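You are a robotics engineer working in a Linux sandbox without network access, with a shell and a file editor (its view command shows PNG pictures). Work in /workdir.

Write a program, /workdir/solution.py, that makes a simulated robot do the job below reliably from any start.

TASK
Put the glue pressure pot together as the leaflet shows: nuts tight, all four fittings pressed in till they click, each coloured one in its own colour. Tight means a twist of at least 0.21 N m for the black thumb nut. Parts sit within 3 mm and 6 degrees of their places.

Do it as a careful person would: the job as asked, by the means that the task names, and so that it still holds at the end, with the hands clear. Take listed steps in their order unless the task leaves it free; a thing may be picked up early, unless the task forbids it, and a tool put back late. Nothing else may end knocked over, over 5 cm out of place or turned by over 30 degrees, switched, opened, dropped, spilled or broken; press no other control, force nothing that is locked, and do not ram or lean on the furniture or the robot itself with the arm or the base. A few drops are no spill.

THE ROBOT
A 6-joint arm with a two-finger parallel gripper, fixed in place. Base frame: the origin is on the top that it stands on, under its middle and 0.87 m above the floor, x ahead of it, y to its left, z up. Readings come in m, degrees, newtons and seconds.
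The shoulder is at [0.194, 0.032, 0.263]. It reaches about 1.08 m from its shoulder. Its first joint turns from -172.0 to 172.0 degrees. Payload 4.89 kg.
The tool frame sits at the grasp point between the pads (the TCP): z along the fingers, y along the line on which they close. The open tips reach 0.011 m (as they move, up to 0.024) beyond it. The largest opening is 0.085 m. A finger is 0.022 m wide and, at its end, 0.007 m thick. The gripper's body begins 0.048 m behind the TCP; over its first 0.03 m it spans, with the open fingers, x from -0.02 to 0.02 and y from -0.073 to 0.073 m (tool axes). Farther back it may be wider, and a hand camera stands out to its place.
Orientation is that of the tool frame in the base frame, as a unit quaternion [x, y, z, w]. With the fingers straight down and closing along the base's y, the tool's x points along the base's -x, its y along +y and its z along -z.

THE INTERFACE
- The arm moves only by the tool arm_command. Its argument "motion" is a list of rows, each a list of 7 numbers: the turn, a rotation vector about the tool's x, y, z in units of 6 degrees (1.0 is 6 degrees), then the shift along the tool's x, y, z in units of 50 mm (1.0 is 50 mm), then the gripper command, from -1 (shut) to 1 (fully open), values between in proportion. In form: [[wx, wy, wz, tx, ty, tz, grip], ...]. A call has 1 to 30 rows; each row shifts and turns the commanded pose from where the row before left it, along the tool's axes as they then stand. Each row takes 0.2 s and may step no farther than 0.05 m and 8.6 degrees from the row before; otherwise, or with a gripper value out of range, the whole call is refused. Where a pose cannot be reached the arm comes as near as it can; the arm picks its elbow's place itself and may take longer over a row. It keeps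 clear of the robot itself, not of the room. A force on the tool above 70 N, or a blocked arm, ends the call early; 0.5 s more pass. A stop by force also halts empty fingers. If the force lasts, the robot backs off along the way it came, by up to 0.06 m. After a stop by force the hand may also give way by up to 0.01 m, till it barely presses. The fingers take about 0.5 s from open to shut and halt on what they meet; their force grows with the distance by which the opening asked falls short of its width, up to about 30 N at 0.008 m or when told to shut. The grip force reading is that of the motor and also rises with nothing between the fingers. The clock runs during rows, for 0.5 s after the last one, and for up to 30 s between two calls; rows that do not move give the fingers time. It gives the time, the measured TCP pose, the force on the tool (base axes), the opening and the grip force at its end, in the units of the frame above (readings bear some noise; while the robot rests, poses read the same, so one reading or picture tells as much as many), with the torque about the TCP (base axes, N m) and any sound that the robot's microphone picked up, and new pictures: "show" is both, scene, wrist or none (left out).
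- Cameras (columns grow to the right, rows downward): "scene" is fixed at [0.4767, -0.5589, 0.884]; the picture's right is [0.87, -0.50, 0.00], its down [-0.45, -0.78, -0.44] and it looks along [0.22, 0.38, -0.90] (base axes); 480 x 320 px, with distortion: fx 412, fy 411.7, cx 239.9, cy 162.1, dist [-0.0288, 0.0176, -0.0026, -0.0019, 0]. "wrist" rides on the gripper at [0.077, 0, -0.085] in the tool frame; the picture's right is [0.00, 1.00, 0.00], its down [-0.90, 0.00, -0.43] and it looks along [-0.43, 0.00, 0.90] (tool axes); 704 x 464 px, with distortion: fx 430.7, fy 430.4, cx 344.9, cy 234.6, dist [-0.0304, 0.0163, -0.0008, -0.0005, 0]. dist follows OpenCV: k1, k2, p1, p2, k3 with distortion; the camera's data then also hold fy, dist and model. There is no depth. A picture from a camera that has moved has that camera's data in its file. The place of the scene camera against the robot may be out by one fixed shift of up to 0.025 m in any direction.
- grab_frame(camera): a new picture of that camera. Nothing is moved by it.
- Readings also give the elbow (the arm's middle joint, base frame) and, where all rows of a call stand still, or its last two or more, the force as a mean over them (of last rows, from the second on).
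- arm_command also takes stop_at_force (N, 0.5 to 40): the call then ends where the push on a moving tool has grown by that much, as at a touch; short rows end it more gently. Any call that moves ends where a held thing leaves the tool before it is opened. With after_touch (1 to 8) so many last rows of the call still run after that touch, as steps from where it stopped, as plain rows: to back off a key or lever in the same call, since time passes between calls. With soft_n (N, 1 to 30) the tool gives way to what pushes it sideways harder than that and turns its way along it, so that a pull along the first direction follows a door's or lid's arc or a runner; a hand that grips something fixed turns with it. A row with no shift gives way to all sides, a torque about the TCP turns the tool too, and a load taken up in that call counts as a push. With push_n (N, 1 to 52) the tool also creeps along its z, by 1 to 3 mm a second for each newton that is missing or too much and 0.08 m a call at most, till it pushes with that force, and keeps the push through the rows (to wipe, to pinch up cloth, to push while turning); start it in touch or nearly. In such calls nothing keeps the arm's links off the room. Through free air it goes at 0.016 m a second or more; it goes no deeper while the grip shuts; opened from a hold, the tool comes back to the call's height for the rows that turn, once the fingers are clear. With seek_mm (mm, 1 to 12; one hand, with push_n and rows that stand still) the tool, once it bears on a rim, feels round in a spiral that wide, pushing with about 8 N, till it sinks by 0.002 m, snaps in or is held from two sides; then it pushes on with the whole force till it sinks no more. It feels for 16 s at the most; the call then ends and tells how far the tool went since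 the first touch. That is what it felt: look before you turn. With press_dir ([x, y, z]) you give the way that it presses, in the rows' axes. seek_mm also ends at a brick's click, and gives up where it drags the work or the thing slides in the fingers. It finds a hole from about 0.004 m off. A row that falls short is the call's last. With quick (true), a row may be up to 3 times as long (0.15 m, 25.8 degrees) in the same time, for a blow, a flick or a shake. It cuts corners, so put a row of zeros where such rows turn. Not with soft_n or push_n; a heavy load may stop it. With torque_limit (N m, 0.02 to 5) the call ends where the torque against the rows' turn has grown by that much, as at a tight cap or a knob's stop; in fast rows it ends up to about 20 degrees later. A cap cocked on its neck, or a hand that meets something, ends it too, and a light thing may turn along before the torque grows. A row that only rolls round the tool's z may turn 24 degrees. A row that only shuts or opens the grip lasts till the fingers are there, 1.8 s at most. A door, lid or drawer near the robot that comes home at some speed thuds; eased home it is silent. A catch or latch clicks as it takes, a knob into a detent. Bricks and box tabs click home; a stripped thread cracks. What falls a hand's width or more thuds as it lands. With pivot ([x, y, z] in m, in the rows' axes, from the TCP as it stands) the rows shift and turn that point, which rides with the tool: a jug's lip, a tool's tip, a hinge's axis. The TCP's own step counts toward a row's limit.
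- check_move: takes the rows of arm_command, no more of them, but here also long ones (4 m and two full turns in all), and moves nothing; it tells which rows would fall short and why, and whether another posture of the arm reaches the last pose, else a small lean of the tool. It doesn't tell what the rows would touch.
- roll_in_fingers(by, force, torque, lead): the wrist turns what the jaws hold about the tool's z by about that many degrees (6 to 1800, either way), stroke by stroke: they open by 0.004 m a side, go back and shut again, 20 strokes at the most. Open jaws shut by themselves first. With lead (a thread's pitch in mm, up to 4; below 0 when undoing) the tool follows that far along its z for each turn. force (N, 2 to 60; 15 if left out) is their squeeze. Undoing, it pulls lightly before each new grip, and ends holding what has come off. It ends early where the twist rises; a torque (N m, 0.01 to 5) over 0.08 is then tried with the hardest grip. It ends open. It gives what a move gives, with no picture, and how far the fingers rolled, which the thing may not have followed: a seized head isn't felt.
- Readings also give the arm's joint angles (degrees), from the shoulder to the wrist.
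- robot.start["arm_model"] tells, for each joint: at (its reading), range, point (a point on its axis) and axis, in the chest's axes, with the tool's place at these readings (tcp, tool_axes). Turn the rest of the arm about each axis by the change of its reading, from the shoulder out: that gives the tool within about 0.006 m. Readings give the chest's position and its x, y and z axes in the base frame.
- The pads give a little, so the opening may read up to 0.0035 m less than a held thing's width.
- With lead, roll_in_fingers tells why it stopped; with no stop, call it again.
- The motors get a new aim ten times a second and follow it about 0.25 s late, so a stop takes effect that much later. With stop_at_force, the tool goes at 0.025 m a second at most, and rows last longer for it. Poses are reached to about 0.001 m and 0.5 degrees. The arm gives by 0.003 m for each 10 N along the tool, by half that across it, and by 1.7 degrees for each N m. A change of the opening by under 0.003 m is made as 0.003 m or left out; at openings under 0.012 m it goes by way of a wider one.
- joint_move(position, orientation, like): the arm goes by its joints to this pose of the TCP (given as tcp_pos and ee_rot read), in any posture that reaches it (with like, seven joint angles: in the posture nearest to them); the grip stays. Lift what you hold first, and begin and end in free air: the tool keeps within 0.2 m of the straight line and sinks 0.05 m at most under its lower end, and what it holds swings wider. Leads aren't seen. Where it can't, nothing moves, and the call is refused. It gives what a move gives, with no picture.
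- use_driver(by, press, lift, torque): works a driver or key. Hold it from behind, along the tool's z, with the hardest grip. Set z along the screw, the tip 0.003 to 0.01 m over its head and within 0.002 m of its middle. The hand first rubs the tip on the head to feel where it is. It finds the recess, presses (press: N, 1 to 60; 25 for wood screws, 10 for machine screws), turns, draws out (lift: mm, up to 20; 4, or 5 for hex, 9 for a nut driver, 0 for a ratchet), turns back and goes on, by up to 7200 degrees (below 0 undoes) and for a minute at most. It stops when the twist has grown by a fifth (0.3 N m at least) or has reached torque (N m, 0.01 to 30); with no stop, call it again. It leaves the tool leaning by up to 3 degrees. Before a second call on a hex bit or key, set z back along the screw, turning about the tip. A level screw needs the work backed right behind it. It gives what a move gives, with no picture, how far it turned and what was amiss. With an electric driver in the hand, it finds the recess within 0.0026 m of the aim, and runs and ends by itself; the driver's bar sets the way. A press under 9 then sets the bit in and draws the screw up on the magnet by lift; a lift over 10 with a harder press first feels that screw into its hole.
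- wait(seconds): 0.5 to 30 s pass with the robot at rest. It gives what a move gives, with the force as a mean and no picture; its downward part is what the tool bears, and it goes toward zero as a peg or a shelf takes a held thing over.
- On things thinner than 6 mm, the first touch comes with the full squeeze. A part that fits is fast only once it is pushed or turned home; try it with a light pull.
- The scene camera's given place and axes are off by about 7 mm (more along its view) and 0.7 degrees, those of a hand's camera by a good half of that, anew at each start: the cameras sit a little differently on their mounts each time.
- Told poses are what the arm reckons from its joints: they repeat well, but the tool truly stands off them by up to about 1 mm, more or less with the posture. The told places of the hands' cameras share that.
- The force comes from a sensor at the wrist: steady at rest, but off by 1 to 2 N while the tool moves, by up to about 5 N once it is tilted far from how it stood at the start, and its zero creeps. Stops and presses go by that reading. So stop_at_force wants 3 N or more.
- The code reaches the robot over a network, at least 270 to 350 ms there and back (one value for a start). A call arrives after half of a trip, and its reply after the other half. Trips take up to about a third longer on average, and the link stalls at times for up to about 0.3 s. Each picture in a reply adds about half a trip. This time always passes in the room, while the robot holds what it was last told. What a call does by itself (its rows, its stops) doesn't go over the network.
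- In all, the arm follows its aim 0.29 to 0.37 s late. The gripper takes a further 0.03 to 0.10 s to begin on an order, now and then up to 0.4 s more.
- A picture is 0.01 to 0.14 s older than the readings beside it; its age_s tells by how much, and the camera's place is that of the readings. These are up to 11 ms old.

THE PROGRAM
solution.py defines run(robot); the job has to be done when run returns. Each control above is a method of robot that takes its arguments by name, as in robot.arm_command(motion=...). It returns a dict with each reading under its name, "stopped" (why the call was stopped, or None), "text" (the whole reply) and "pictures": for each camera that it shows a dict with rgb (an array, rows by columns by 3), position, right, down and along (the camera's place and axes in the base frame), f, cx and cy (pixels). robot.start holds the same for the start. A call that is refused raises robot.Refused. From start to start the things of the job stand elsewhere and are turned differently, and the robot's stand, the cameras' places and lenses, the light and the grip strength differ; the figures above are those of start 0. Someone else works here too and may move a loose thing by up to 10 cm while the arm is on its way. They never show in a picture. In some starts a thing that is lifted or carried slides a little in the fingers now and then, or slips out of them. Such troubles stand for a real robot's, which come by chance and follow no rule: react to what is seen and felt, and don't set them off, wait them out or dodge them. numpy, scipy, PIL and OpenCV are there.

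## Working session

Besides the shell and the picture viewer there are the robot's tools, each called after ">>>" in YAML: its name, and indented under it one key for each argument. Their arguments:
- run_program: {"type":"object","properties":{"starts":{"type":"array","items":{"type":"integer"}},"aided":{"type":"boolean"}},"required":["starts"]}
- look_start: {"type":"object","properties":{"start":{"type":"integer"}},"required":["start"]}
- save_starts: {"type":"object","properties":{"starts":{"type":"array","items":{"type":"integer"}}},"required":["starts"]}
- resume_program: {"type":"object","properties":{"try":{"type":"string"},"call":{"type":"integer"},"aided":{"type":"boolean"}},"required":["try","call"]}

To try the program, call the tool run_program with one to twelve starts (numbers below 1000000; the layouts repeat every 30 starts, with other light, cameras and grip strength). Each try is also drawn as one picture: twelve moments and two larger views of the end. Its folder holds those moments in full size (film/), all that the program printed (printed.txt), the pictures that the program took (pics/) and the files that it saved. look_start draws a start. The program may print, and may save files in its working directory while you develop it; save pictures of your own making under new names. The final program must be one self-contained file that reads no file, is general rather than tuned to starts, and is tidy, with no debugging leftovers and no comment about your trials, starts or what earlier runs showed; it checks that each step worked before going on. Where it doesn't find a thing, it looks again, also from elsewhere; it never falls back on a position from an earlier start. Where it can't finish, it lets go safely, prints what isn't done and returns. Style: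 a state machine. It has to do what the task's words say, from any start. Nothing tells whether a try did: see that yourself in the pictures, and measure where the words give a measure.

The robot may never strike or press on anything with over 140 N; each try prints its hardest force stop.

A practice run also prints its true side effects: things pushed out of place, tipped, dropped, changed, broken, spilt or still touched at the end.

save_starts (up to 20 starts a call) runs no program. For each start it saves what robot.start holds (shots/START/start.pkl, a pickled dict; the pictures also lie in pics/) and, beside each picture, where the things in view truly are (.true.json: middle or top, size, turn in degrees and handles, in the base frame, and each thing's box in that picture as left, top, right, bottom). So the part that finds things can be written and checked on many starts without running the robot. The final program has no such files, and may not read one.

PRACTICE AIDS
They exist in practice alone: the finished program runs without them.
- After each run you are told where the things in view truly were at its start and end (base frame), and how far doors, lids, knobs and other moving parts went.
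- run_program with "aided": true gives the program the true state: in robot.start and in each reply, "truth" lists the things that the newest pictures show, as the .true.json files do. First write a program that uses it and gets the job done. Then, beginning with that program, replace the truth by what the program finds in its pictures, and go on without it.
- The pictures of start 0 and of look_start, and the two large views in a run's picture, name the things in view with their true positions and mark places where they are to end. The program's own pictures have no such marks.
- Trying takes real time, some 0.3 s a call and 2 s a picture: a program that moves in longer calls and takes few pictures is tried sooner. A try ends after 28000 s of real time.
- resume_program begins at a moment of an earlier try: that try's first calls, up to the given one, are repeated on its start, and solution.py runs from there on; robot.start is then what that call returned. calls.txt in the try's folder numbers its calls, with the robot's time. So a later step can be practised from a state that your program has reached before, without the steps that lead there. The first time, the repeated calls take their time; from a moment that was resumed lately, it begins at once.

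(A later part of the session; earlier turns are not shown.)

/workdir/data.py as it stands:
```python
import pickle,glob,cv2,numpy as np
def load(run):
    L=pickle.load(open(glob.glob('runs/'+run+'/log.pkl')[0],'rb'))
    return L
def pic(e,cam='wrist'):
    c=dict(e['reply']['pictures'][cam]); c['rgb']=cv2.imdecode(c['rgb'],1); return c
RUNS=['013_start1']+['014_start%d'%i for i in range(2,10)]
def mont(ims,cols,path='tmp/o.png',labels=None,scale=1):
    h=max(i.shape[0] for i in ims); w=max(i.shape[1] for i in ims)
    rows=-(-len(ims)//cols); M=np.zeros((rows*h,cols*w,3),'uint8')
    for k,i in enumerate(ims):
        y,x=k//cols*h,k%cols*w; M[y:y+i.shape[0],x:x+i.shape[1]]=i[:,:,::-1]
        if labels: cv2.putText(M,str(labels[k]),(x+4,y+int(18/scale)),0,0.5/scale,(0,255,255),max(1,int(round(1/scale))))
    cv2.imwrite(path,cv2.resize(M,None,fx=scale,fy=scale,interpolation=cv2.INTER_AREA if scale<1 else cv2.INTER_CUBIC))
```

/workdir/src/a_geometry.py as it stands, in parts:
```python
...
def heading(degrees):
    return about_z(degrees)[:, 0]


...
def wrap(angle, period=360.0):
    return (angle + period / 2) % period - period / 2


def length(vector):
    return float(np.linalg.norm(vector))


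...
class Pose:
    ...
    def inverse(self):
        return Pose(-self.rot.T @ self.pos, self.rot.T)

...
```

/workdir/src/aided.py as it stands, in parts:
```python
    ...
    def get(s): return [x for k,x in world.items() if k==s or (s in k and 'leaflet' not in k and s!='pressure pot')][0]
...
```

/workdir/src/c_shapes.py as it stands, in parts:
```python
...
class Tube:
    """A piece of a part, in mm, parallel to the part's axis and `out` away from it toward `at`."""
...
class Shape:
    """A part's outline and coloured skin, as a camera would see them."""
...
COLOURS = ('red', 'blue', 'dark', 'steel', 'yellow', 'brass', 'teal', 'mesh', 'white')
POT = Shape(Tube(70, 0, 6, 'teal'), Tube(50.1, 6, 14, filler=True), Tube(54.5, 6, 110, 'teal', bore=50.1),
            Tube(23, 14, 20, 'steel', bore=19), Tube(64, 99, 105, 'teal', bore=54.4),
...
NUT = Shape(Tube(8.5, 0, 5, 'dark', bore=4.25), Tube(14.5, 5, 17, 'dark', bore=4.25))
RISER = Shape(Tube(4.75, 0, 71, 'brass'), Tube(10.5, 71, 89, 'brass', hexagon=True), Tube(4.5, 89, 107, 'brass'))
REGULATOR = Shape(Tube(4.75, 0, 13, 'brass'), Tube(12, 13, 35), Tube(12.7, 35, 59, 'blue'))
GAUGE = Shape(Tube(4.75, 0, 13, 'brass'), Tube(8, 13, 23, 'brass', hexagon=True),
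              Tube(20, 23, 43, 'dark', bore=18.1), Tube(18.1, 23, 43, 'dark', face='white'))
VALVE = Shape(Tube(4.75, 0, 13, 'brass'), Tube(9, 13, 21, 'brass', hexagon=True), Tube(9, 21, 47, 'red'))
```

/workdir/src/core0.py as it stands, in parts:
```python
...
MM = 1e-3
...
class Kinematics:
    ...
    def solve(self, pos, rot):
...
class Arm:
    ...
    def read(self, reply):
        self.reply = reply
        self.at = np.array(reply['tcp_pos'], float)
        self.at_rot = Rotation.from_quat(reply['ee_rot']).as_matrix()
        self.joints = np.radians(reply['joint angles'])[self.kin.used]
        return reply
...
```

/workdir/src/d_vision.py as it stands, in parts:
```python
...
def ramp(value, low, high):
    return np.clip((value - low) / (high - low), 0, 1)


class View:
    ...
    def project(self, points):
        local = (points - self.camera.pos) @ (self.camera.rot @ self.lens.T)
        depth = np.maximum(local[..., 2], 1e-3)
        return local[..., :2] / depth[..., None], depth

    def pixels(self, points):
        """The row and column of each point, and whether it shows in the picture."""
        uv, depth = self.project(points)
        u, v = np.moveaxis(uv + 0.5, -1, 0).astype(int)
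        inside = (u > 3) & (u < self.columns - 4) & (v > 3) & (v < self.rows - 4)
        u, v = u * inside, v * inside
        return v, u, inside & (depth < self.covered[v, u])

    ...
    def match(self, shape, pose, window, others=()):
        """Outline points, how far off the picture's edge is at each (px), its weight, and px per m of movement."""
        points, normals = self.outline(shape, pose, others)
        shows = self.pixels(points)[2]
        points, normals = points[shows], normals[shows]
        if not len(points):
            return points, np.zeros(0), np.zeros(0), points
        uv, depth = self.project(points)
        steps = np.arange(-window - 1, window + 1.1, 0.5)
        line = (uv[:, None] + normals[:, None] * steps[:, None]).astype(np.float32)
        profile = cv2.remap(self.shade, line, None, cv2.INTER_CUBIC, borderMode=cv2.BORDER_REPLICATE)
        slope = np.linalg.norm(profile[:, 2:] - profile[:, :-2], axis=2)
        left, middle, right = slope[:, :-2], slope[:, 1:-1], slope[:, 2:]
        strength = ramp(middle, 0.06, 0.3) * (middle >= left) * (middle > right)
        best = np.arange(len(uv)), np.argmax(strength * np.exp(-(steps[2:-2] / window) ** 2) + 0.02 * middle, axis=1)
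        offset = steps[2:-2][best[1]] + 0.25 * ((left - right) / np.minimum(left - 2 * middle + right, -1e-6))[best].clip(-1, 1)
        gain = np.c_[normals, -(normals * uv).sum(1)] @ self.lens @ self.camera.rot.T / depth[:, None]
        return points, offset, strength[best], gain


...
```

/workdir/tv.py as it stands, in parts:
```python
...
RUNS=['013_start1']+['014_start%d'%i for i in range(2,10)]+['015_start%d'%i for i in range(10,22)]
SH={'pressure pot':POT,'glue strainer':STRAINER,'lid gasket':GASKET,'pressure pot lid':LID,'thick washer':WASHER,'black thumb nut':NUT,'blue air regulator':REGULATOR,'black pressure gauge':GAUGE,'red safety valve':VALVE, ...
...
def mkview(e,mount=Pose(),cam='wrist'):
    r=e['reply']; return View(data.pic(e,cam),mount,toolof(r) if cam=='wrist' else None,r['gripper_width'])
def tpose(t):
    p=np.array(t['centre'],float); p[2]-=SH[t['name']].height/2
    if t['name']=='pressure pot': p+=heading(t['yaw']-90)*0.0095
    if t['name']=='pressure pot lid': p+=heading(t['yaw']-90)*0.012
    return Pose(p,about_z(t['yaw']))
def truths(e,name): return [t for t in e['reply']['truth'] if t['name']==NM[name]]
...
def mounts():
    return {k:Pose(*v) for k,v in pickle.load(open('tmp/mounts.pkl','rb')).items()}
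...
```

View /workdir/tmp/o.png

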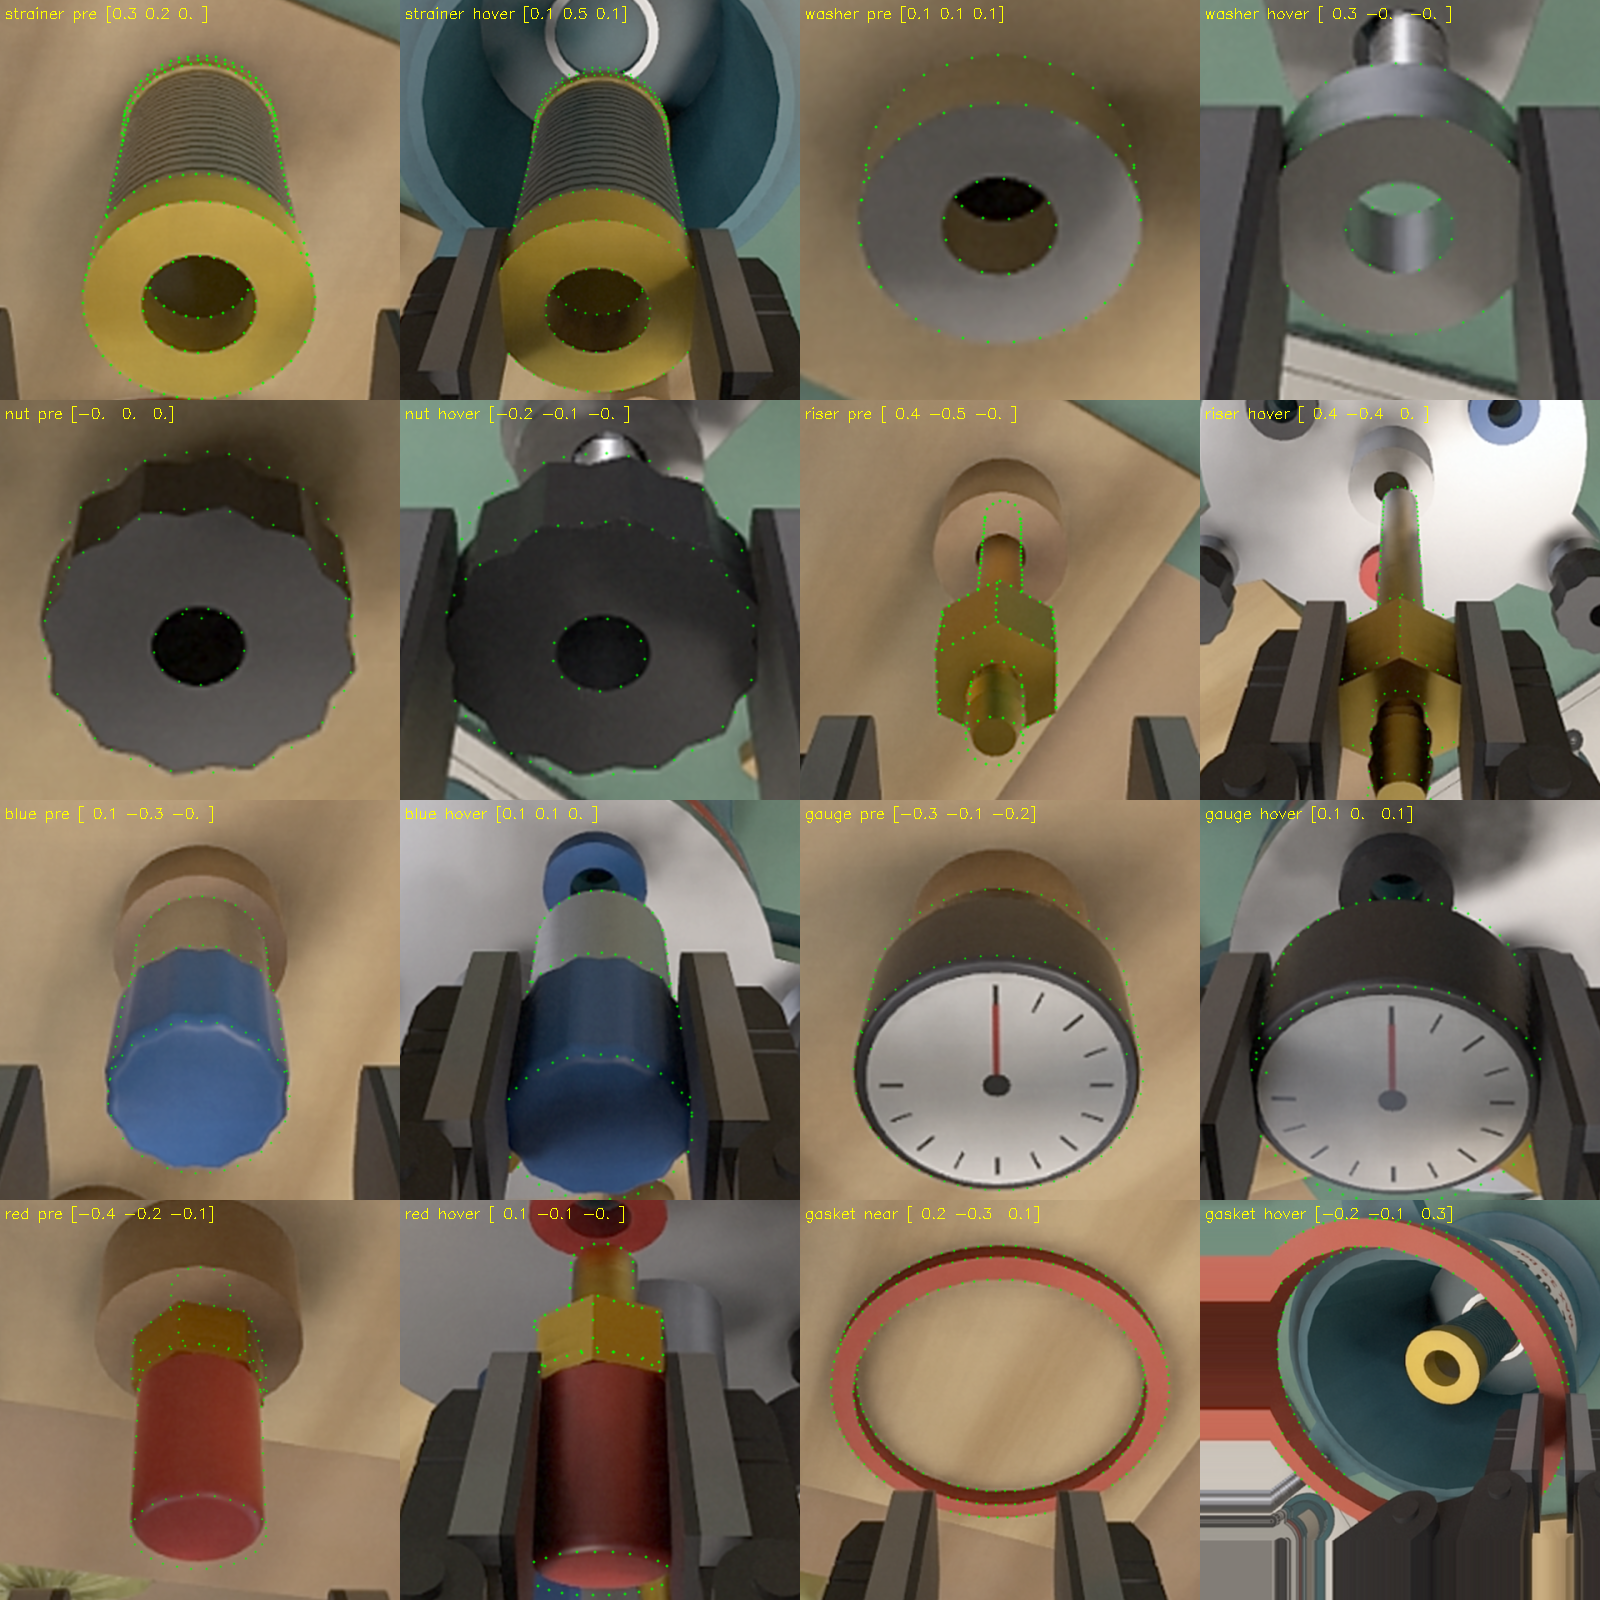

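View /workdir/tmp/p.png

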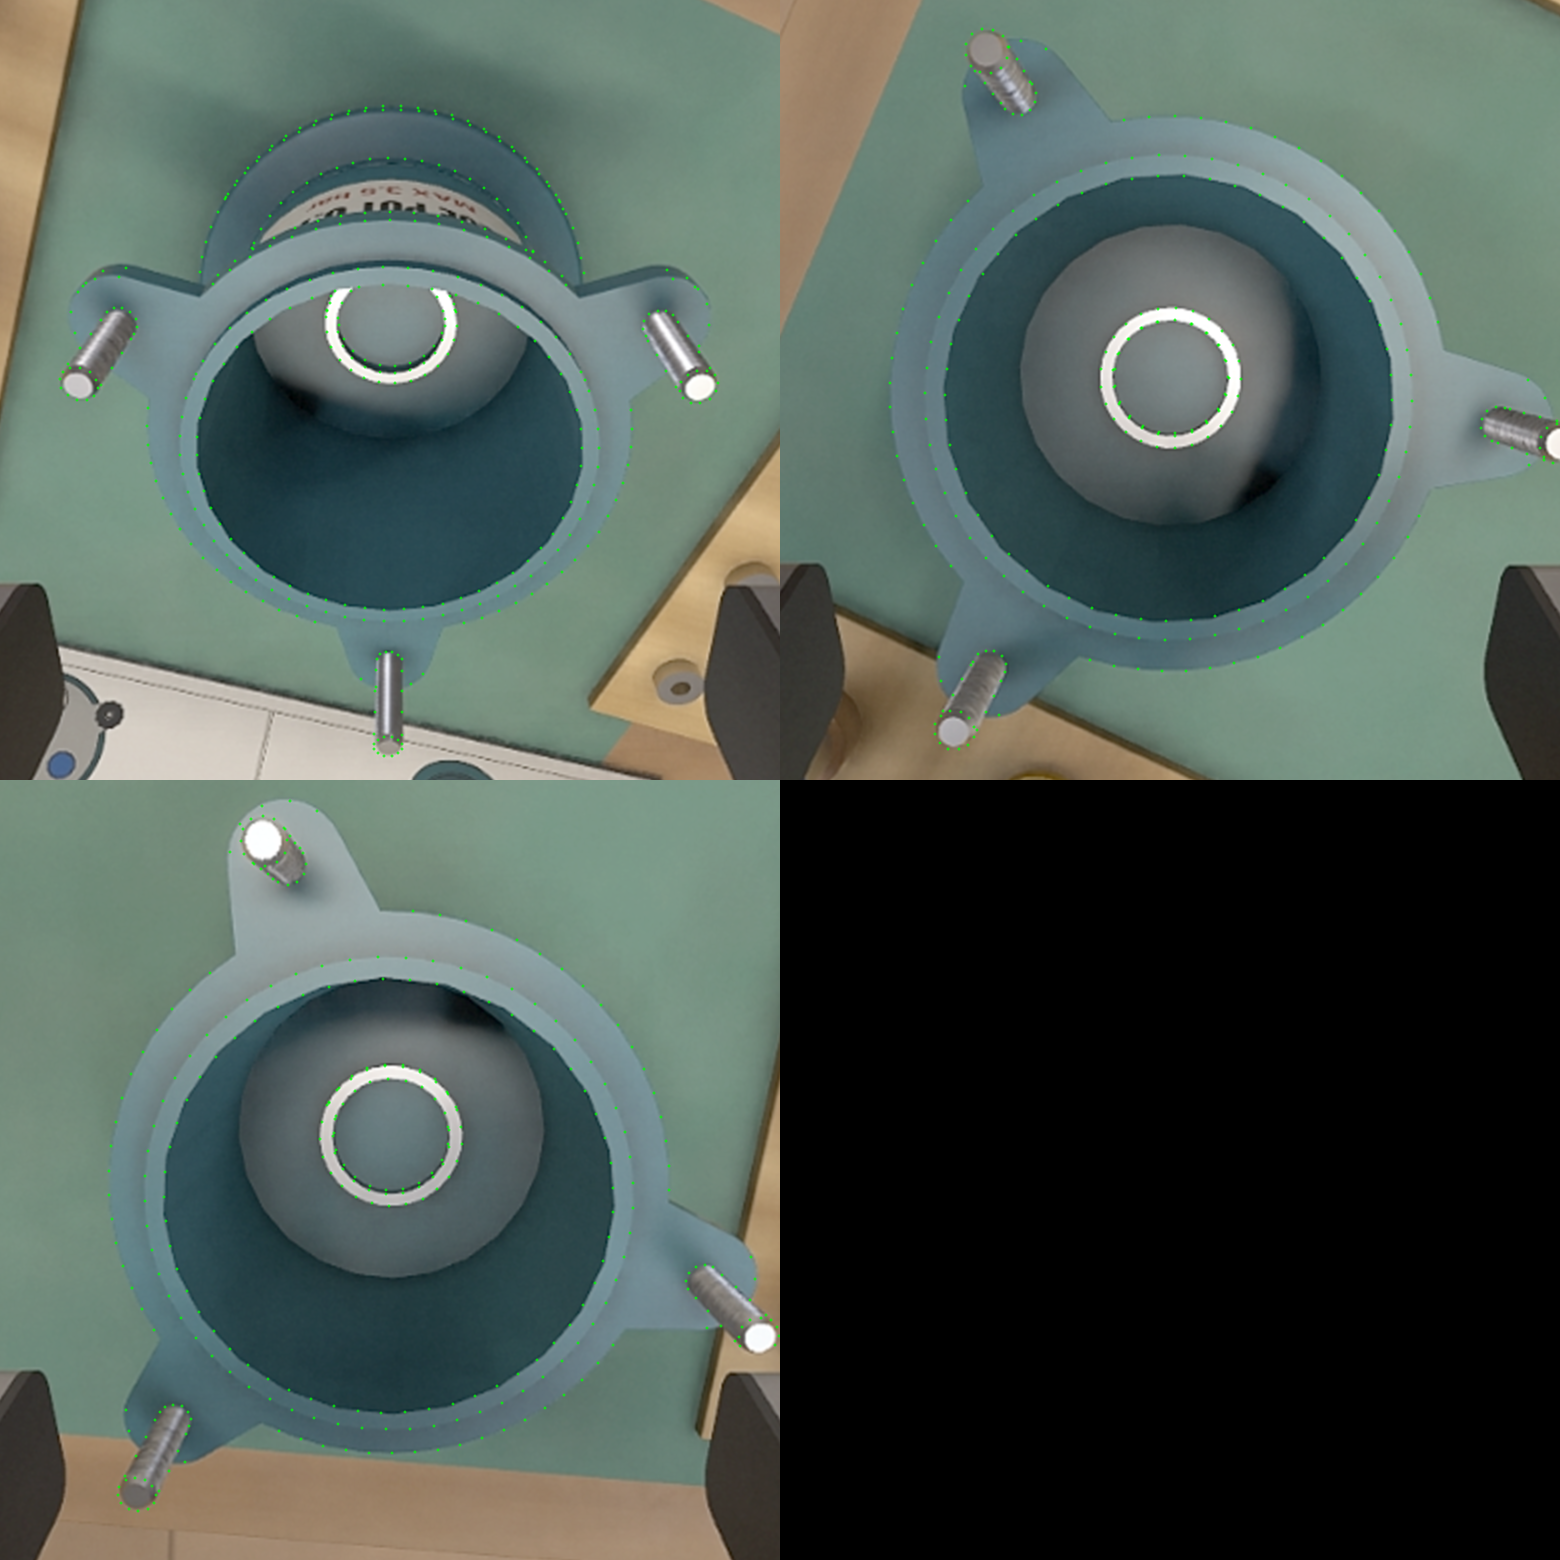

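```bash
cd /workdir && cat > t_dim.py <<'EOF'
from tv import *
import tv,time,collections
tv.colour_maps=lambda s: np.ones((9,)+s.shape[:2],np.float32)
M=mounts()
names=sys.argv[1:]
ACC=collections.defaultdict(lambda:collections.defaultdict(list))
for run in RUNS:
    L=data.load(run)
    for e in L:
        name=e['name'] if e['tag'] in('near','pre','lift','hover') else 'pot' if e['tag'] in('pot','potlabel') else 'lid' if e['tag']=='cal' else None
        if name not in names or not truths(e,name): continue
        if e['tag'] in('lift','hover') and e['reply']['gripper_width']<0.004: continue
        v=mkview(e,M[run]); t=min(truths(e,name),key=lambda t:length(np.array(t['centre'])-v.tool.pos))
        if t['tilt']>0: continue
        T=tpose(t); sh=SH[t['name']]
        if name=='pot': T.pos[2]=-0.130
        oth=[]
        if e['tag'] in('near','pre') and name in('red','blue','gauge','riser'):
            oth=[(Shape(Tube(16,0,30 if name=='riser' else 14,'red',bore=6)),Pose(np.r_[T.pos[:2],-0.122]))]
        p=fit([v],sh,T,(0.7,0.7,0.2,0.1,0.1,2),oth,windows=(5,4,3,2,2))
        pts,off,w,gain=v.match(sh,p,float(os.environ.get('W',4)),oth)
        q=p.inverse(pts)/MM; g=gain@p.rot*MM
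        for qq,o,ww,gg in zip(q,off,w,g):
            best=None
            for i,tb in enumerate(sh.tubes):
                if tb.filler: continue
                d=qq-heading(tb.at)*tb.out; r=math.hypot(d[0],d[1]); a=math.atan2(d[1],d[0]); 
                if not tb.bottom-1e-3<=d[2]<=tb.top+1e-3: continue
                for R in (tb.radius,tb.bore):
                    aa=a-wrap(a,60*DEG) if tb.hexagon else a
                    if abs(r*math.cos(a-aa)-R)<1e-2:
                        z=tb.bottom if abs(d[2]-tb.bottom)<1e-3 else tb.top if abs(d[2]-tb.top)<1e-3 else -1
                        best=((tb.out,R,z),np.array([math.cos(aa),math.sin(aa),0]))
            if best: ACC[name][best[0]].append((o,ww,gg@best[1],gg[2]))
for name,D in ACC.items():
    print(name)
    for k in sorted(D):
        a=np.array(D[k]); 
        if len(a)<30: continue
        x=np.zeros(2)
        for it in range(12):
            r=a[:,0]-a[:,2:]@x; w=a[:,1]/(1+(r/(1.5 if it<5 else 0.7))**2)**2
            x=np.linalg.solve((a[:,2:]*w[:,None]).T@a[:,2:]+np.eye(2)*0.02*len(a)*np.array([0.1,1]),(a[:,2:]*w[:,None]).T@a[:,0])
        r=a[:,0]-a[:,2:]@x
        print('  out %g r %g z %g: n %d strength %.2f  dr %.2f dz %.2f  good %.2f'%(*k,len(a),a[:,1].mean(),*x,np.mean(a[:,1]*(abs(r)<0.8))))
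EOF
python3 t_dim.py pot lid strainer gasket washer > tmp/d1.txt & python3 t_dim.py nut riser blue gauge red > tmp/d2.txt; wait; cat tmp/d1.txt tmp/d2.txt
```

```text
lid
  out 0 r 5.2 z 8: n 291 strength 0.93  dr -0.28 dz 0.24  good 0.30
  out 0 r 5.2 z 30: n 2268 strength 0.99  dr -0.09 dz 0.07  good 0.84
  out 0 r 13 z -1: n 910 strength 0.92  dr -0.05 dz -0.00  good 0.69
  out 0 r 13 z 8: n 1199 strength 0.97  dr -0.10 dz -0.05  good 0.83
  out 0 r 13 z 30: n 2504 strength 0.80  dr 0.00 dz -0.00  good 0.67
  out 0 r 63.8 z -1: n 275 strength 1.00  dr 0.05 dz 0.00  good 0.87
  out 0 r 63.8 z 0: n 2134 strength 1.00  dr 0.01 dz -0.19  good 0.53
  out 0 r 63.8 z 8: n 8528 strength 1.00  dr 0.03 dz -0.11  good 0.87
  out 40 r 5.2 z 8: n 2500 strength 1.00  dr 0.16 dz 0.08  good 0.74
  out 40 r 5.2 z 14: n 5366 strength 1.00  dr -0.03 dz 0.01  good 0.89
  out 40 r 10.9 z -1: n 997 strength 0.99  dr 0.01 dz -0.00  good 0.91
  out 40 r 10.9 z 8: n 2894 strength 1.00  dr 0.01 dz 0.34  good 0.90
  out 40 r 10.9 z 14: n 5603 strength 0.99  dr 0.03 dz -0.22  good 0.85
  out 76 r 4.75 z 0: n 2386 strength 0.97  dr 0.19 dz -0.12  good 0.63
  out 76 r 4.75 z 8: n 6452 strength 0.99  dr -0.06 dz -0.15  good 0.82
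  out 76 r 12.4 z -1: n 291 strength 0.99  dr -0.15 dz -0.00  good 0.77
  out 76 r 12.4 z 0: n 401 strength 0.97  dr -0.02 dz -0.10  good 0.69
  out 76 r 12.4 z 8: n 2609 strength 0.99  dr -0.04 dz -0.09  good 0.82
pot
  out 0 r 19 z 14: n 953 strength 1.00  dr 0.12 dz 0.05  good 0.80
  out 0 r 19 z 20: n 1212 strength 1.00  dr -0.16 dz -0.31  good 0.98
  out 0 r 23 z -1: n 90 strength 1.00  dr 0.20 dz -0.00  good 0.99
  out 0 r 23 z 14: n 325 strength 1.00  dr 0.02 dz 0.42  good 0.91
  out 0 r 23 z 20: n 1404 strength 1.00  dr 0.19 dz -0.11  good 1.00
  out 0 r 50.1 z 110: n 3465 strength 1.00  dr -0.06 dz -0.01  good 0.89
  out 0 r 54.5 z -1: n 104 strength 0.97  dr -0.13 dz -0.00  good 0.78
  out 0 r 54.5 z 6: n 470 strength 0.99  dr 0.10 dz 0.27  good 0.82
  out 0 r 54.5 z 110: n 3717 strength 0.97  dr -0.03 dz -0.03  good 0.89
  out 0 r 64 z 99: n 357 strength 0.99  dr 0.18 dz -0.14  good 0.84
  out 0 r 64 z 105: n 3213 strength 0.99  dr -0.20 dz -0.05  good 0.88
  out 0 r 70 z -1: n 42 strength 0.99  dr 0.08 dz 0.00  good 0.85
  out 0 r 70 z 0: n 538 strength 1.00  dr -0.03 dz 0.14  good 0.93
  out 0 r 70 z 6: n 753 strength 1.00  dr 0.15 dz -0.32  good 0.61
  out 76 r 4 z -1: n 1446 strength 1.00  dr -0.02 dz -0.00  good 0.77
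  out 76 r 4 z 105: n 1251 strength 1.00  dr -0.07 dz 0.31  good 0.67
  out 76 r 4 z 137: n 1903 strength 1.00  dr -0.04 dz -0.70  good 0.52
  out 76 r 12 z -1: n 44 strength 0.99  dr 0.01 dz -0.00  good 0.79
  out 76 r 12 z 99: n 107 strength 1.00  dr 0.39 dz -0.70  good 0.65
  out 76 r 12 z 105: n 730 strength 0.98  dr 0.26 dz -0.02  good 0.75
strainer
  out 0 r 8.8 z 66: n 891 strength 0.97  dr 0.13 dz -0.12  good 0.62
  out 0 r 8.8 z 76: n 2054 strength 0.98  dr -0.06 dz 0.03  good 0.74
  out 0 r 17 z -1: n 2679 strength 1.00  dr 0.10 dz 0.00  good 0.75
  out 0 r 17 z 3: n 1867 strength 1.00  dr -0.11 dz -0.14  good 0.58
  out 0 r 18 z -1: n 410 strength 0.99  dr -0.09 dz -0.00  good 0.76
  out 0 r 18 z 0: n 1982 strength 0.97  dr -0.24 dz 0.12  good 0.47
  out 0 r 18 z 3: n 2298 strength 0.99  dr -0.02 dz 0.15  good 0.62
  out 0 r 18 z 66: n 1742 strength 0.99  dr -0.12 dz -0.31  good 0.73
  out 0 r 18 z 76: n 3658 strength 0.98  dr -0.02 dz -0.04  good 0.72
gasket
  out 0 r 55.2 z 0: n 3021 strength 0.99  dr 0.05 dz 0.17  good 0.76
  out 0 r 55.2 z 8: n 5341 strength 0.99  dr -0.00 dz -0.14  good 0.79
  out 0 r 63.5 z -1: n 168 strength 1.00  dr -0.02 dz 0.00  good 0.89
  out 0 r 63.5 z 0: n 2949 strength 0.99  dr -0.01 dz 0.41  good 0.90
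  out 0 r 63.5 z 8: n 6243 strength 0.99  dr 0.02 dz -0.14  good 0.83
washer
  out 0 r 4.4 z 0: n 1072 strength 0.98  dr 0.10 dz 0.01  good 0.71
  out 0 r 4.4 z 8: n 3172 strength 0.99  dr -0.02 dz 0.01  good 0.76
  out 0 r 11 z -1: n 813 strength 1.00  dr -0.02 dz 0.00  good 0.77
  out 0 r 11 z 0: n 3553 strength 0.94  dr -0.07 dz -0.07  good 0.70
  out 0 r 11 z 8: n 7116 strength 0.98  dr 0.06 dz 0.01  good 0.81
nut
  out 0 r 4.25 z 0: n 222 strength 0.97  dr 0.04 dz -0.00  good 0.64
  out 0 r 4.25 z 5: n 838 strength 0.94  dr -0.11 dz -0.20  good 0.33
  out 0 r 4.25 z 17: n 1775 strength 1.00  dr -0.09 dz -0.03  good 0.71
  out 0 r 14.5 z -1: n 1012 strength 1.00  dr 0.04 dz -0.00  good 0.72
  out 0 r 14.5 z 5: n 2832 strength 0.98  dr -0.14 dz 0.21  good 0.52
  out 0 r 14.5 z 17: n 5895 strength 0.99  dr -0.08 dz -0.15  good 0.52
riser
  out 0 r 4.5 z -1: n 888 strength 0.98  dr 0.05 dz -0.00  good 0.46
  out 0 r 4.5 z 89: n 592 strength 0.93  dr -0.33 dz 0.18  good 0.39
  out 0 r 4.5 z 107: n 1036 strength 0.86  dr -0.23 dz -0.08  good 0.32
  out 0 r 4.75 z -1: n 1956 strength 0.99  dr 0.06 dz -0.00  good 0.71
  out 0 r 4.75 z 0: n 240 strength 0.99  dr 0.03 dz 0.29  good 0.54
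  out 0 r 10.5 z -1: n 1228 strength 0.95  dr -0.12 dz 0.00  good 0.74
  out 0 r 10.5 z 71: n 1016 strength 0.93  dr 0.08 dz 0.32  good 0.57
  out 0 r 10.5 z 89: n 1703 strength 0.95  dr -0.09 dz -0.08  good 0.64
blue
  out 0 r 12 z -1: n 708 strength 0.99  dr -0.05 dz -0.00  good 0.64
  out 0 r 12 z 13: n 1409 strength 0.95  dr -0.03 dz -0.14  good 0.54
  out 0 r 12.7 z -1: n 798 strength 1.00  dr 0.16 dz -0.00  good 0.62
  out 0 r 12.7 z 35: n 1377 strength 0.95  dr -0.04 dz 0.48  good 0.44
  out 0 r 12.7 z 59: n 2798 strength 0.95  dr -0.16 dz -0.17  good 0.43
gauge
  out 0 r 18.1 z -1: n 98 strength 1.00  dr 0.09 dz -0.00  good 0.76
  out 0 r 20 z -1: n 632 strength 0.98  dr -0.08 dz 0.00  good 0.71
  out 0 r 20 z 23: n 1345 strength 0.96  dr -0.17 dz -0.12  good 0.48
  out 0 r 20 z 43: n 2868 strength 0.95  dr -0.20 dz -0.22  good 0.53
red
  out 0 r 4.75 z -1: n 134 strength 0.97  dr 0.03 dz 0.00  good 0.61
  out 0 r 4.75 z 0: n 181 strength 0.91  dr -0.23 dz 0.15  good 0.39
  out 0 r 9 z -1: n 1574 strength 0.98  dr -0.15 dz -0.00  good 0.57
  out 0 r 9 z 13: n 1012 strength 0.95  dr -0.14 dz -0.10  good 0.49
  out 0 r 9 z 21: n 1820 strength 0.88  dr -0.04 dz -0.03  good 0.41
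  out 0 r 9 z 47: n 1692 strength 0.90  dr -0.23 dz -0.14  good 0.34
```

```bash
cd /workdir && python3 - <<'EOF'
import re
s=open('src/d_vision.py').read()
s=s.replace("strength = ramp(middle, 0.06, 0.3) * (middle >= left) * (middle > right)","strength = middle ** 2 / (middle ** 2 + 0.2) * (middle >= left) * (middle > right)")
s=s.replace("np.exp(-(steps[2:-2] / window) ** 2) + 0.02 * middle, axis=1)","np.exp(-0.7 * (steps[2:-2] / window) ** 2), axis=1)")
open('src/d_vision.py','w').write(s)
s=open('src/c_shapes.py').read()
s=s.replace("Tube(20, 23, 43, 'dark', bore=18.1), Tube(18.1, 23, 43, 'dark', face='white'))","Tube(20, 23.5, 42, 'dark'), Tube(18.1, 42, 43, face='white'))")
s=s.replace("Tube(4.5, 89, 107, 'brass')","Tube(4.5, 89, 104, 'brass'), Tube(3.5, 104, 107, 'brass')")
s=s.replace("Tube(9, 21, 47, 'red')","Tube(8.7, 21, 46.3, 'red')")
s=s.replace("Tube(12.7, 35, 59, 'blue')","Tube(12.6, 35.5, 58.5, 'blue')")
s=s.replace("Tube(50.1, 6, 14, filler=True), Tube(54.5, 6, 110, 'teal', bore=50.1),","Tube(54.5, 6, 14, filler=True), Tube(54.5, 14, 110, 'teal', bore=50.1),")
open('src/c_shapes.py','w').write(s)
EOF
python3 t_dim.py pot strainer washer > tmp/d1.txt & python3 t_dim.py nut riser blue gauge red > tmp/d2.txt; wait; cat tmp/d1.txt tmp/d2.txt
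cat > t4.py <<'EOF'
from tv import *
M=mounts(); ims=[]; lab=[]
for run in ['014_start7','015_start17','015_start15','014_start5','014_start6']:
    L=data.load(run)
    for i,e in enumerate(L):
        if 'wrist' not in e['reply']['pictures']: continue
        for t in e['reply']['truth']:
            if t['name'] in SH and t['tilt']>20 and t['name']!='lid gasket':
                v=mkview(e,M[run]); c=np.array(t['centre']); uv,d=v.project(c)
                if v.pixels(c[None])[2][0] and d<0.3: print(run,i,e['tag'],t['name'],t['centre'],t['yaw'],t['tilt'],uv.round(),d.round(2))
EOF
python3 t4.py
```

```text
pot
  out 0 r 19 z 14: n 953 strength 0.98  dr 0.16 dz 0.13  good 0.78
  out 0 r 19 z 20: n 1212 strength 0.99  dr -0.16 dz -0.36  good 0.98
  out 0 r 23 z -1: n 90 strength 0.99  dr 0.21 dz 0.00  good 0.99
  out 0 r 23 z 14: n 325 strength 0.99  dr 0.04 dz 0.44  good 0.93
  out 0 r 23 z 20: n 1404 strength 0.99  dr 0.19 dz -0.17  good 0.99
  out 0 r 50.1 z 14: n 2719 strength 0.78  dr 0.15 dz -0.10  good 0.69
  out 0 r 50.1 z 110: n 3465 strength 0.95  dr -0.05 dz -0.05  good 0.84
  out 0 r 54.5 z -1: n 64 strength 0.74  dr -0.14 dz 0.00  good 0.71
  out 0 r 54.5 z 14: n 450 strength 0.75  dr 1.15 dz -0.19  good 0.28
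  out 0 r 54.5 z 110: n 3717 strength 0.56  dr -0.03 dz -0.08  good 0.52
  out 0 r 64 z 99: n 357 strength 0.92  dr 0.21 dz -0.18  good 0.56
  out 0 r 64 z 105: n 3213 strength 0.66  dr -0.18 dz -0.11  good 0.60
  out 0 r 70 z -1: n 42 strength 0.74  dr 0.01 dz 0.00  good 0.45
  out 0 r 70 z 0: n 539 strength 0.78  dr -0.08 dz 0.05  good 0.52
  out 0 r 70 z 6: n 752 strength 0.79  dr -0.58 dz 0.29  good 0.43
  out 76 r 4 z -1: n 1445 strength 0.88  dr -0.05 dz -0.00  good 0.63
  out 76 r 4 z 105: n 1252 strength 0.84  dr -0.10 dz 0.31  good 0.55
  out 76 r 4 z 137: n 1904 strength 0.92  dr -0.77 dz -0.01  good 0.48
  out 76 r 12 z -1: n 44 strength 0.68  dr 0.33 dz -0.00  good 0.46
  out 76 r 12 z 99: n 107 strength 0.89  dr 0.49 dz -0.57  good 0.64
  out 76 r 12 z 105: n 728 strength 0.67  dr 0.29 dz -0.09  good 0.51
strainer
  out 0 r 8.8 z 66: n 891 strength 0.74  dr 0.13 dz -0.15  good 0.49
  out 0 r 8.8 z 76: n 2054 strength 0.95  dr -0.05 dz 0.02  good 0.77
  out 0 r 17 z -1: n 2683 strength 0.85  dr 0.11 dz -0.00  good 0.68
  out 0 r 17 z 3: n 1866 strength 0.87  dr -0.42 dz 0.14  good 0.50
  out 0 r 18 z -1: n 410 strength 0.84  dr -0.09 dz -0.00  good 0.59
  out 0 r 18 z 0: n 1981 strength 0.73  dr -0.81 dz 0.14  good 0.32
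  out 0 r 18 z 3: n 2298 strength 0.80  dr -0.31 dz 0.04  good 0.36
  out 0 r 18 z 66: n 1742 strength 0.82  dr -0.10 dz -0.31  good 0.55
  out 0 r 18 z 76: n 3657 strength 0.83  dr -0.01 dz -0.05  good 0.64
washer
  out 0 r 4.4 z 0: n 1069 strength 0.88  dr 0.11 dz -0.01  good 0.63
  out 0 r 4.4 z 8: n 3172 strength 0.92  dr -0.02 dz 0.01  good 0.76
  out 0 r 11 z -1: n 811 strength 0.93  dr -0.02 dz -0.00  good 0.74
  out 0 r 11 z 0: n 3551 strength 0.69  dr -0.11 dz -0.14  good 0.52
  out 0 r 11 z 8: n 7119 strength 0.88  dr 0.07 dz 0.01  good 0.77
nut
  out 0 r 4.25 z 0: n 222 strength 0.81  dr -0.84 dz -0.01  good 0.22
  out 0 r 4.25 z 5: n 840 strength 0.70  dr -0.48 dz -0.19  good 0.18
  out 0 r 4.25 z 17: n 1775 strength 0.97  dr -0.08 dz -0.02  good 0.75
  out 0 r 14.5 z -1: n 1007 strength 0.92  dr 0.08 dz 0.00  good 0.68
  out 0 r 14.5 z 5: n 2830 strength 0.82  dr -0.18 dz 0.34  good 0.45
  out 0 r 14.5 z 17: n 5892 strength 0.89  dr -0.08 dz -0.19  good 0.47
riser
  out 0 r 3.5 z -1: n 148 strength 0.89  dr -0.07 dz 0.00  good 0.43
  out 0 r 3.5 z 104: n 455 strength 0.69  dr -0.42 dz 0.27  good 0.33
  out 0 r 3.5 z 107: n 888 strength 0.84  dr 0.07 dz -0.09  good 0.32
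  out 0 r 4.5 z -1: n 740 strength 0.86  dr 0.11 dz 0.00  good 0.40
  out 0 r 4.5 z 89: n 592 strength 0.74  dr -0.66 dz -0.05  good 0.37
  out 0 r 4.5 z 104: n 801 strength 0.74  dr -0.12 dz 0.05  good 0.17
  out 0 r 4.75 z -1: n 1961 strength 0.88  dr 0.09 dz 0.00  good 0.58
  out 0 r 4.75 z 0: n 240 strength 0.91  dr 0.07 dz 0.15  good 0.47
  out 0 r 10.5 z -1: n 1245 strength 0.72  dr -0.14 dz -0.00  good 0.57
  out 0 r 10.5 z 71: n 1015 strength 0.75  dr 0.06 dz 0.39  good 0.44
  out 0 r 10.5 z 89: n 1743 strength 0.79  dr -0.09 dz -0.01  good 0.54
blue
  out 0 r 12 z -1: n 792 strength 0.81  dr -0.08 dz 0.00  good 0.53
  out 0 r 12 z 13: n 1408 strength 0.68  dr -0.04 dz -0.16  good 0.41
  out 0 r 12.6 z -1: n 847 strength 0.90  dr 0.16 dz 0.00  good 0.50
  out 0 r 12.6 z 35.5: n 1384 strength 0.85  dr 0.02 dz 0.40  good 0.44
  out 0 r 12.6 z 58.5: n 2831 strength 0.83  dr -0.18 dz -0.06  good 0.36
gauge
  out 0 r 18.1 z -1: n 98 strength 0.97  dr 0.04 dz 0.00  good 0.83
  out 0 r 18.1 z 42: n 1309 strength 0.98  dr 0.02 dz 0.47  good 0.67
  out 0 r 18.1 z 43: n 2646 strength 0.97  dr 0.05 dz -0.11  good 0.70
  out 0 r 20 z -1: n 537 strength 0.93  dr -0.15 dz 0.00  good 0.77
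  out 0 r 20 z 23.5: n 1346 strength 0.85  dr -0.22 dz -0.12  good 0.51
  out 0 r 20 z 42: n 2863 strength 0.92  dr -0.27 dz 0.30  good 0.57
red
  out 0 r 4.75 z -1: n 136 strength 0.86  dr 0.02 dz -0.00  good 0.50
  out 0 r 4.75 z 0: n 181 strength 0.81  dr -0.37 dz 0.40  good 0.36
  out 0 r 8.7 z -1: n 893 strength 0.91  dr 0.06 dz 0.00  good 0.64
  out 0 r 8.7 z 21: n 883 strength 0.65  dr -0.08 dz 0.37  good 0.24
  out 0 r 8.7 z 46.3: n 1666 strength 0.80  dr -0.23 dz -0.29  good 0.32
  out 0 r 9 z -1: n 659 strength 0.74  dr -0.38 dz -0.00  good 0.41
  out 0 r 9 z 13: n 1002 strength 0.82  dr -0.16 dz -0.14  good 0.45
  out 0 r 9 z 21: n 930 strength 0.62  dr -0.23 dz 0.25  good 0.21
014_start7 101 near black pressure gauge [0.743, -0.461, -0.108] -85.0 180 [371. 175.] 0.23
015_start17 71 open thick washer [0.644, -0.276, 0.018] -136.0 22 [352. 309.] 0.13
015_start17 71 open black thumb nut [0.645, -0.279, 0.031] 163.0 22 [364. 334.] 0.12
015_start17 86 hover thick washer [0.556, -0.297, -0.126] -41.0 180 [108.   5.] 0.24
015_start17 86 hover brass riser pipe [0.741, -0.125, -0.121] -175.0 86 [537.  81.] 0.26
015_start17 87 open thick washer [0.556, -0.297, -0.126] -41.0 180 [126.  12.] 0.24
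015_start17 87 open blue air regulator [0.703, -0.245, 0.028] -64.0 37 [362. 285.] 0.13
015_start17 87 open brass riser pipe [0.741, -0.125, -0.121] -175.0 86 [565.  88.] 0.25
015_start17 88 check blue air regulator [0.703, -0.245, 0.028] -63.0 37 [345. 221.] 0.25
015_start17 93 hover black pressure gauge [0.861, -0.447, -0.102] -4.0 93 [387. 152.] 0.26
015_start17 94 lost black pressure gauge [0.861, -0.447, -0.102] -4.0 93 [386. 152.] 0.26
015_start17 95 near black pressure gauge [0.861, -0.447, -0.102] -4.0 93 [348. 212.] 0.23
015_start17 96 near black pressure gauge [0.861, -0.447, -0.102] -4.0 93 [453.   8.] 0.17
015_start17 100 hover blue air regulator [0.704, -0.247, 0.028] -64.0 41 [160. 324.] 0.15
015_start17 101 open blue air regulator [0.705, -0.249, 0.03] -64.0 45 [179. 348.] 0.15
015_start17 102 check blue air regulator [0.705, -0.249, 0.03] -64.0 45 [375. 106.] 0.22
015_start17 103 end blue air regulator [0.705, -0.249, 0.03] -64.0 45 [375. 106.] 0.22
015_start15 111 near red safety valve [0.812, -0.455, -0.098] 148.0 180 [347. 215.] 0.24
015_start15 112 end red safety valve [0.812, -0.455, -0.098] 148.0 180 [347. 215.] 0.24
014_start5 70 open black thumb nut [0.638, -0.211, 0.004] 154.0 102 [368. 314.] 0.15
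014_start5 73 near black thumb nut [0.618, -0.344, -0.121] -70.0 180 [345. 230.] 0.22
014_start5 86 hover black thumb nut [0.618, -0.344, -0.121] -70.0 180 [ 39. 171.] 0.28
014_start5 87 open black thumb nut [0.618, -0.344, -0.121] -70.0 180 [ 15. 184.] 0.26
014_start6 62 open black thumb nut [0.821, -0.109, -0.119] -36.0 43 [204. 159.] 0.25
014_start6 65 near black thumb nut [0.821, -0.109, -0.119] -36.0 43 [343. 227.] 0.22
014_start6 67 near black thumb nut [0.821, -0.109, -0.119] -36.0 43 [342. 227.] 0.22
014_start6 74 open black thumb nut [0.821, -0.109, -0.119] -36.0 43 [578. 193.] 0.26
014_start6 80 hover black thumb nut [0.821, -0.109, -0.119] -36.0 43 [512. 119.] 0.27
014_start6 81 open black thumb nut [0.821, -0.109, -0.119] -36.0 43 [531. 135.] 0.25
014_start6 87 hover black thumb nut [0.821, -0.109, -0.119] -36.0 43 [583. 246.] 0.29
014_start6 88 open black thumb nut [0.821, -0.109, -0.119] -36.0 43 [591. 266.] 0.28
```

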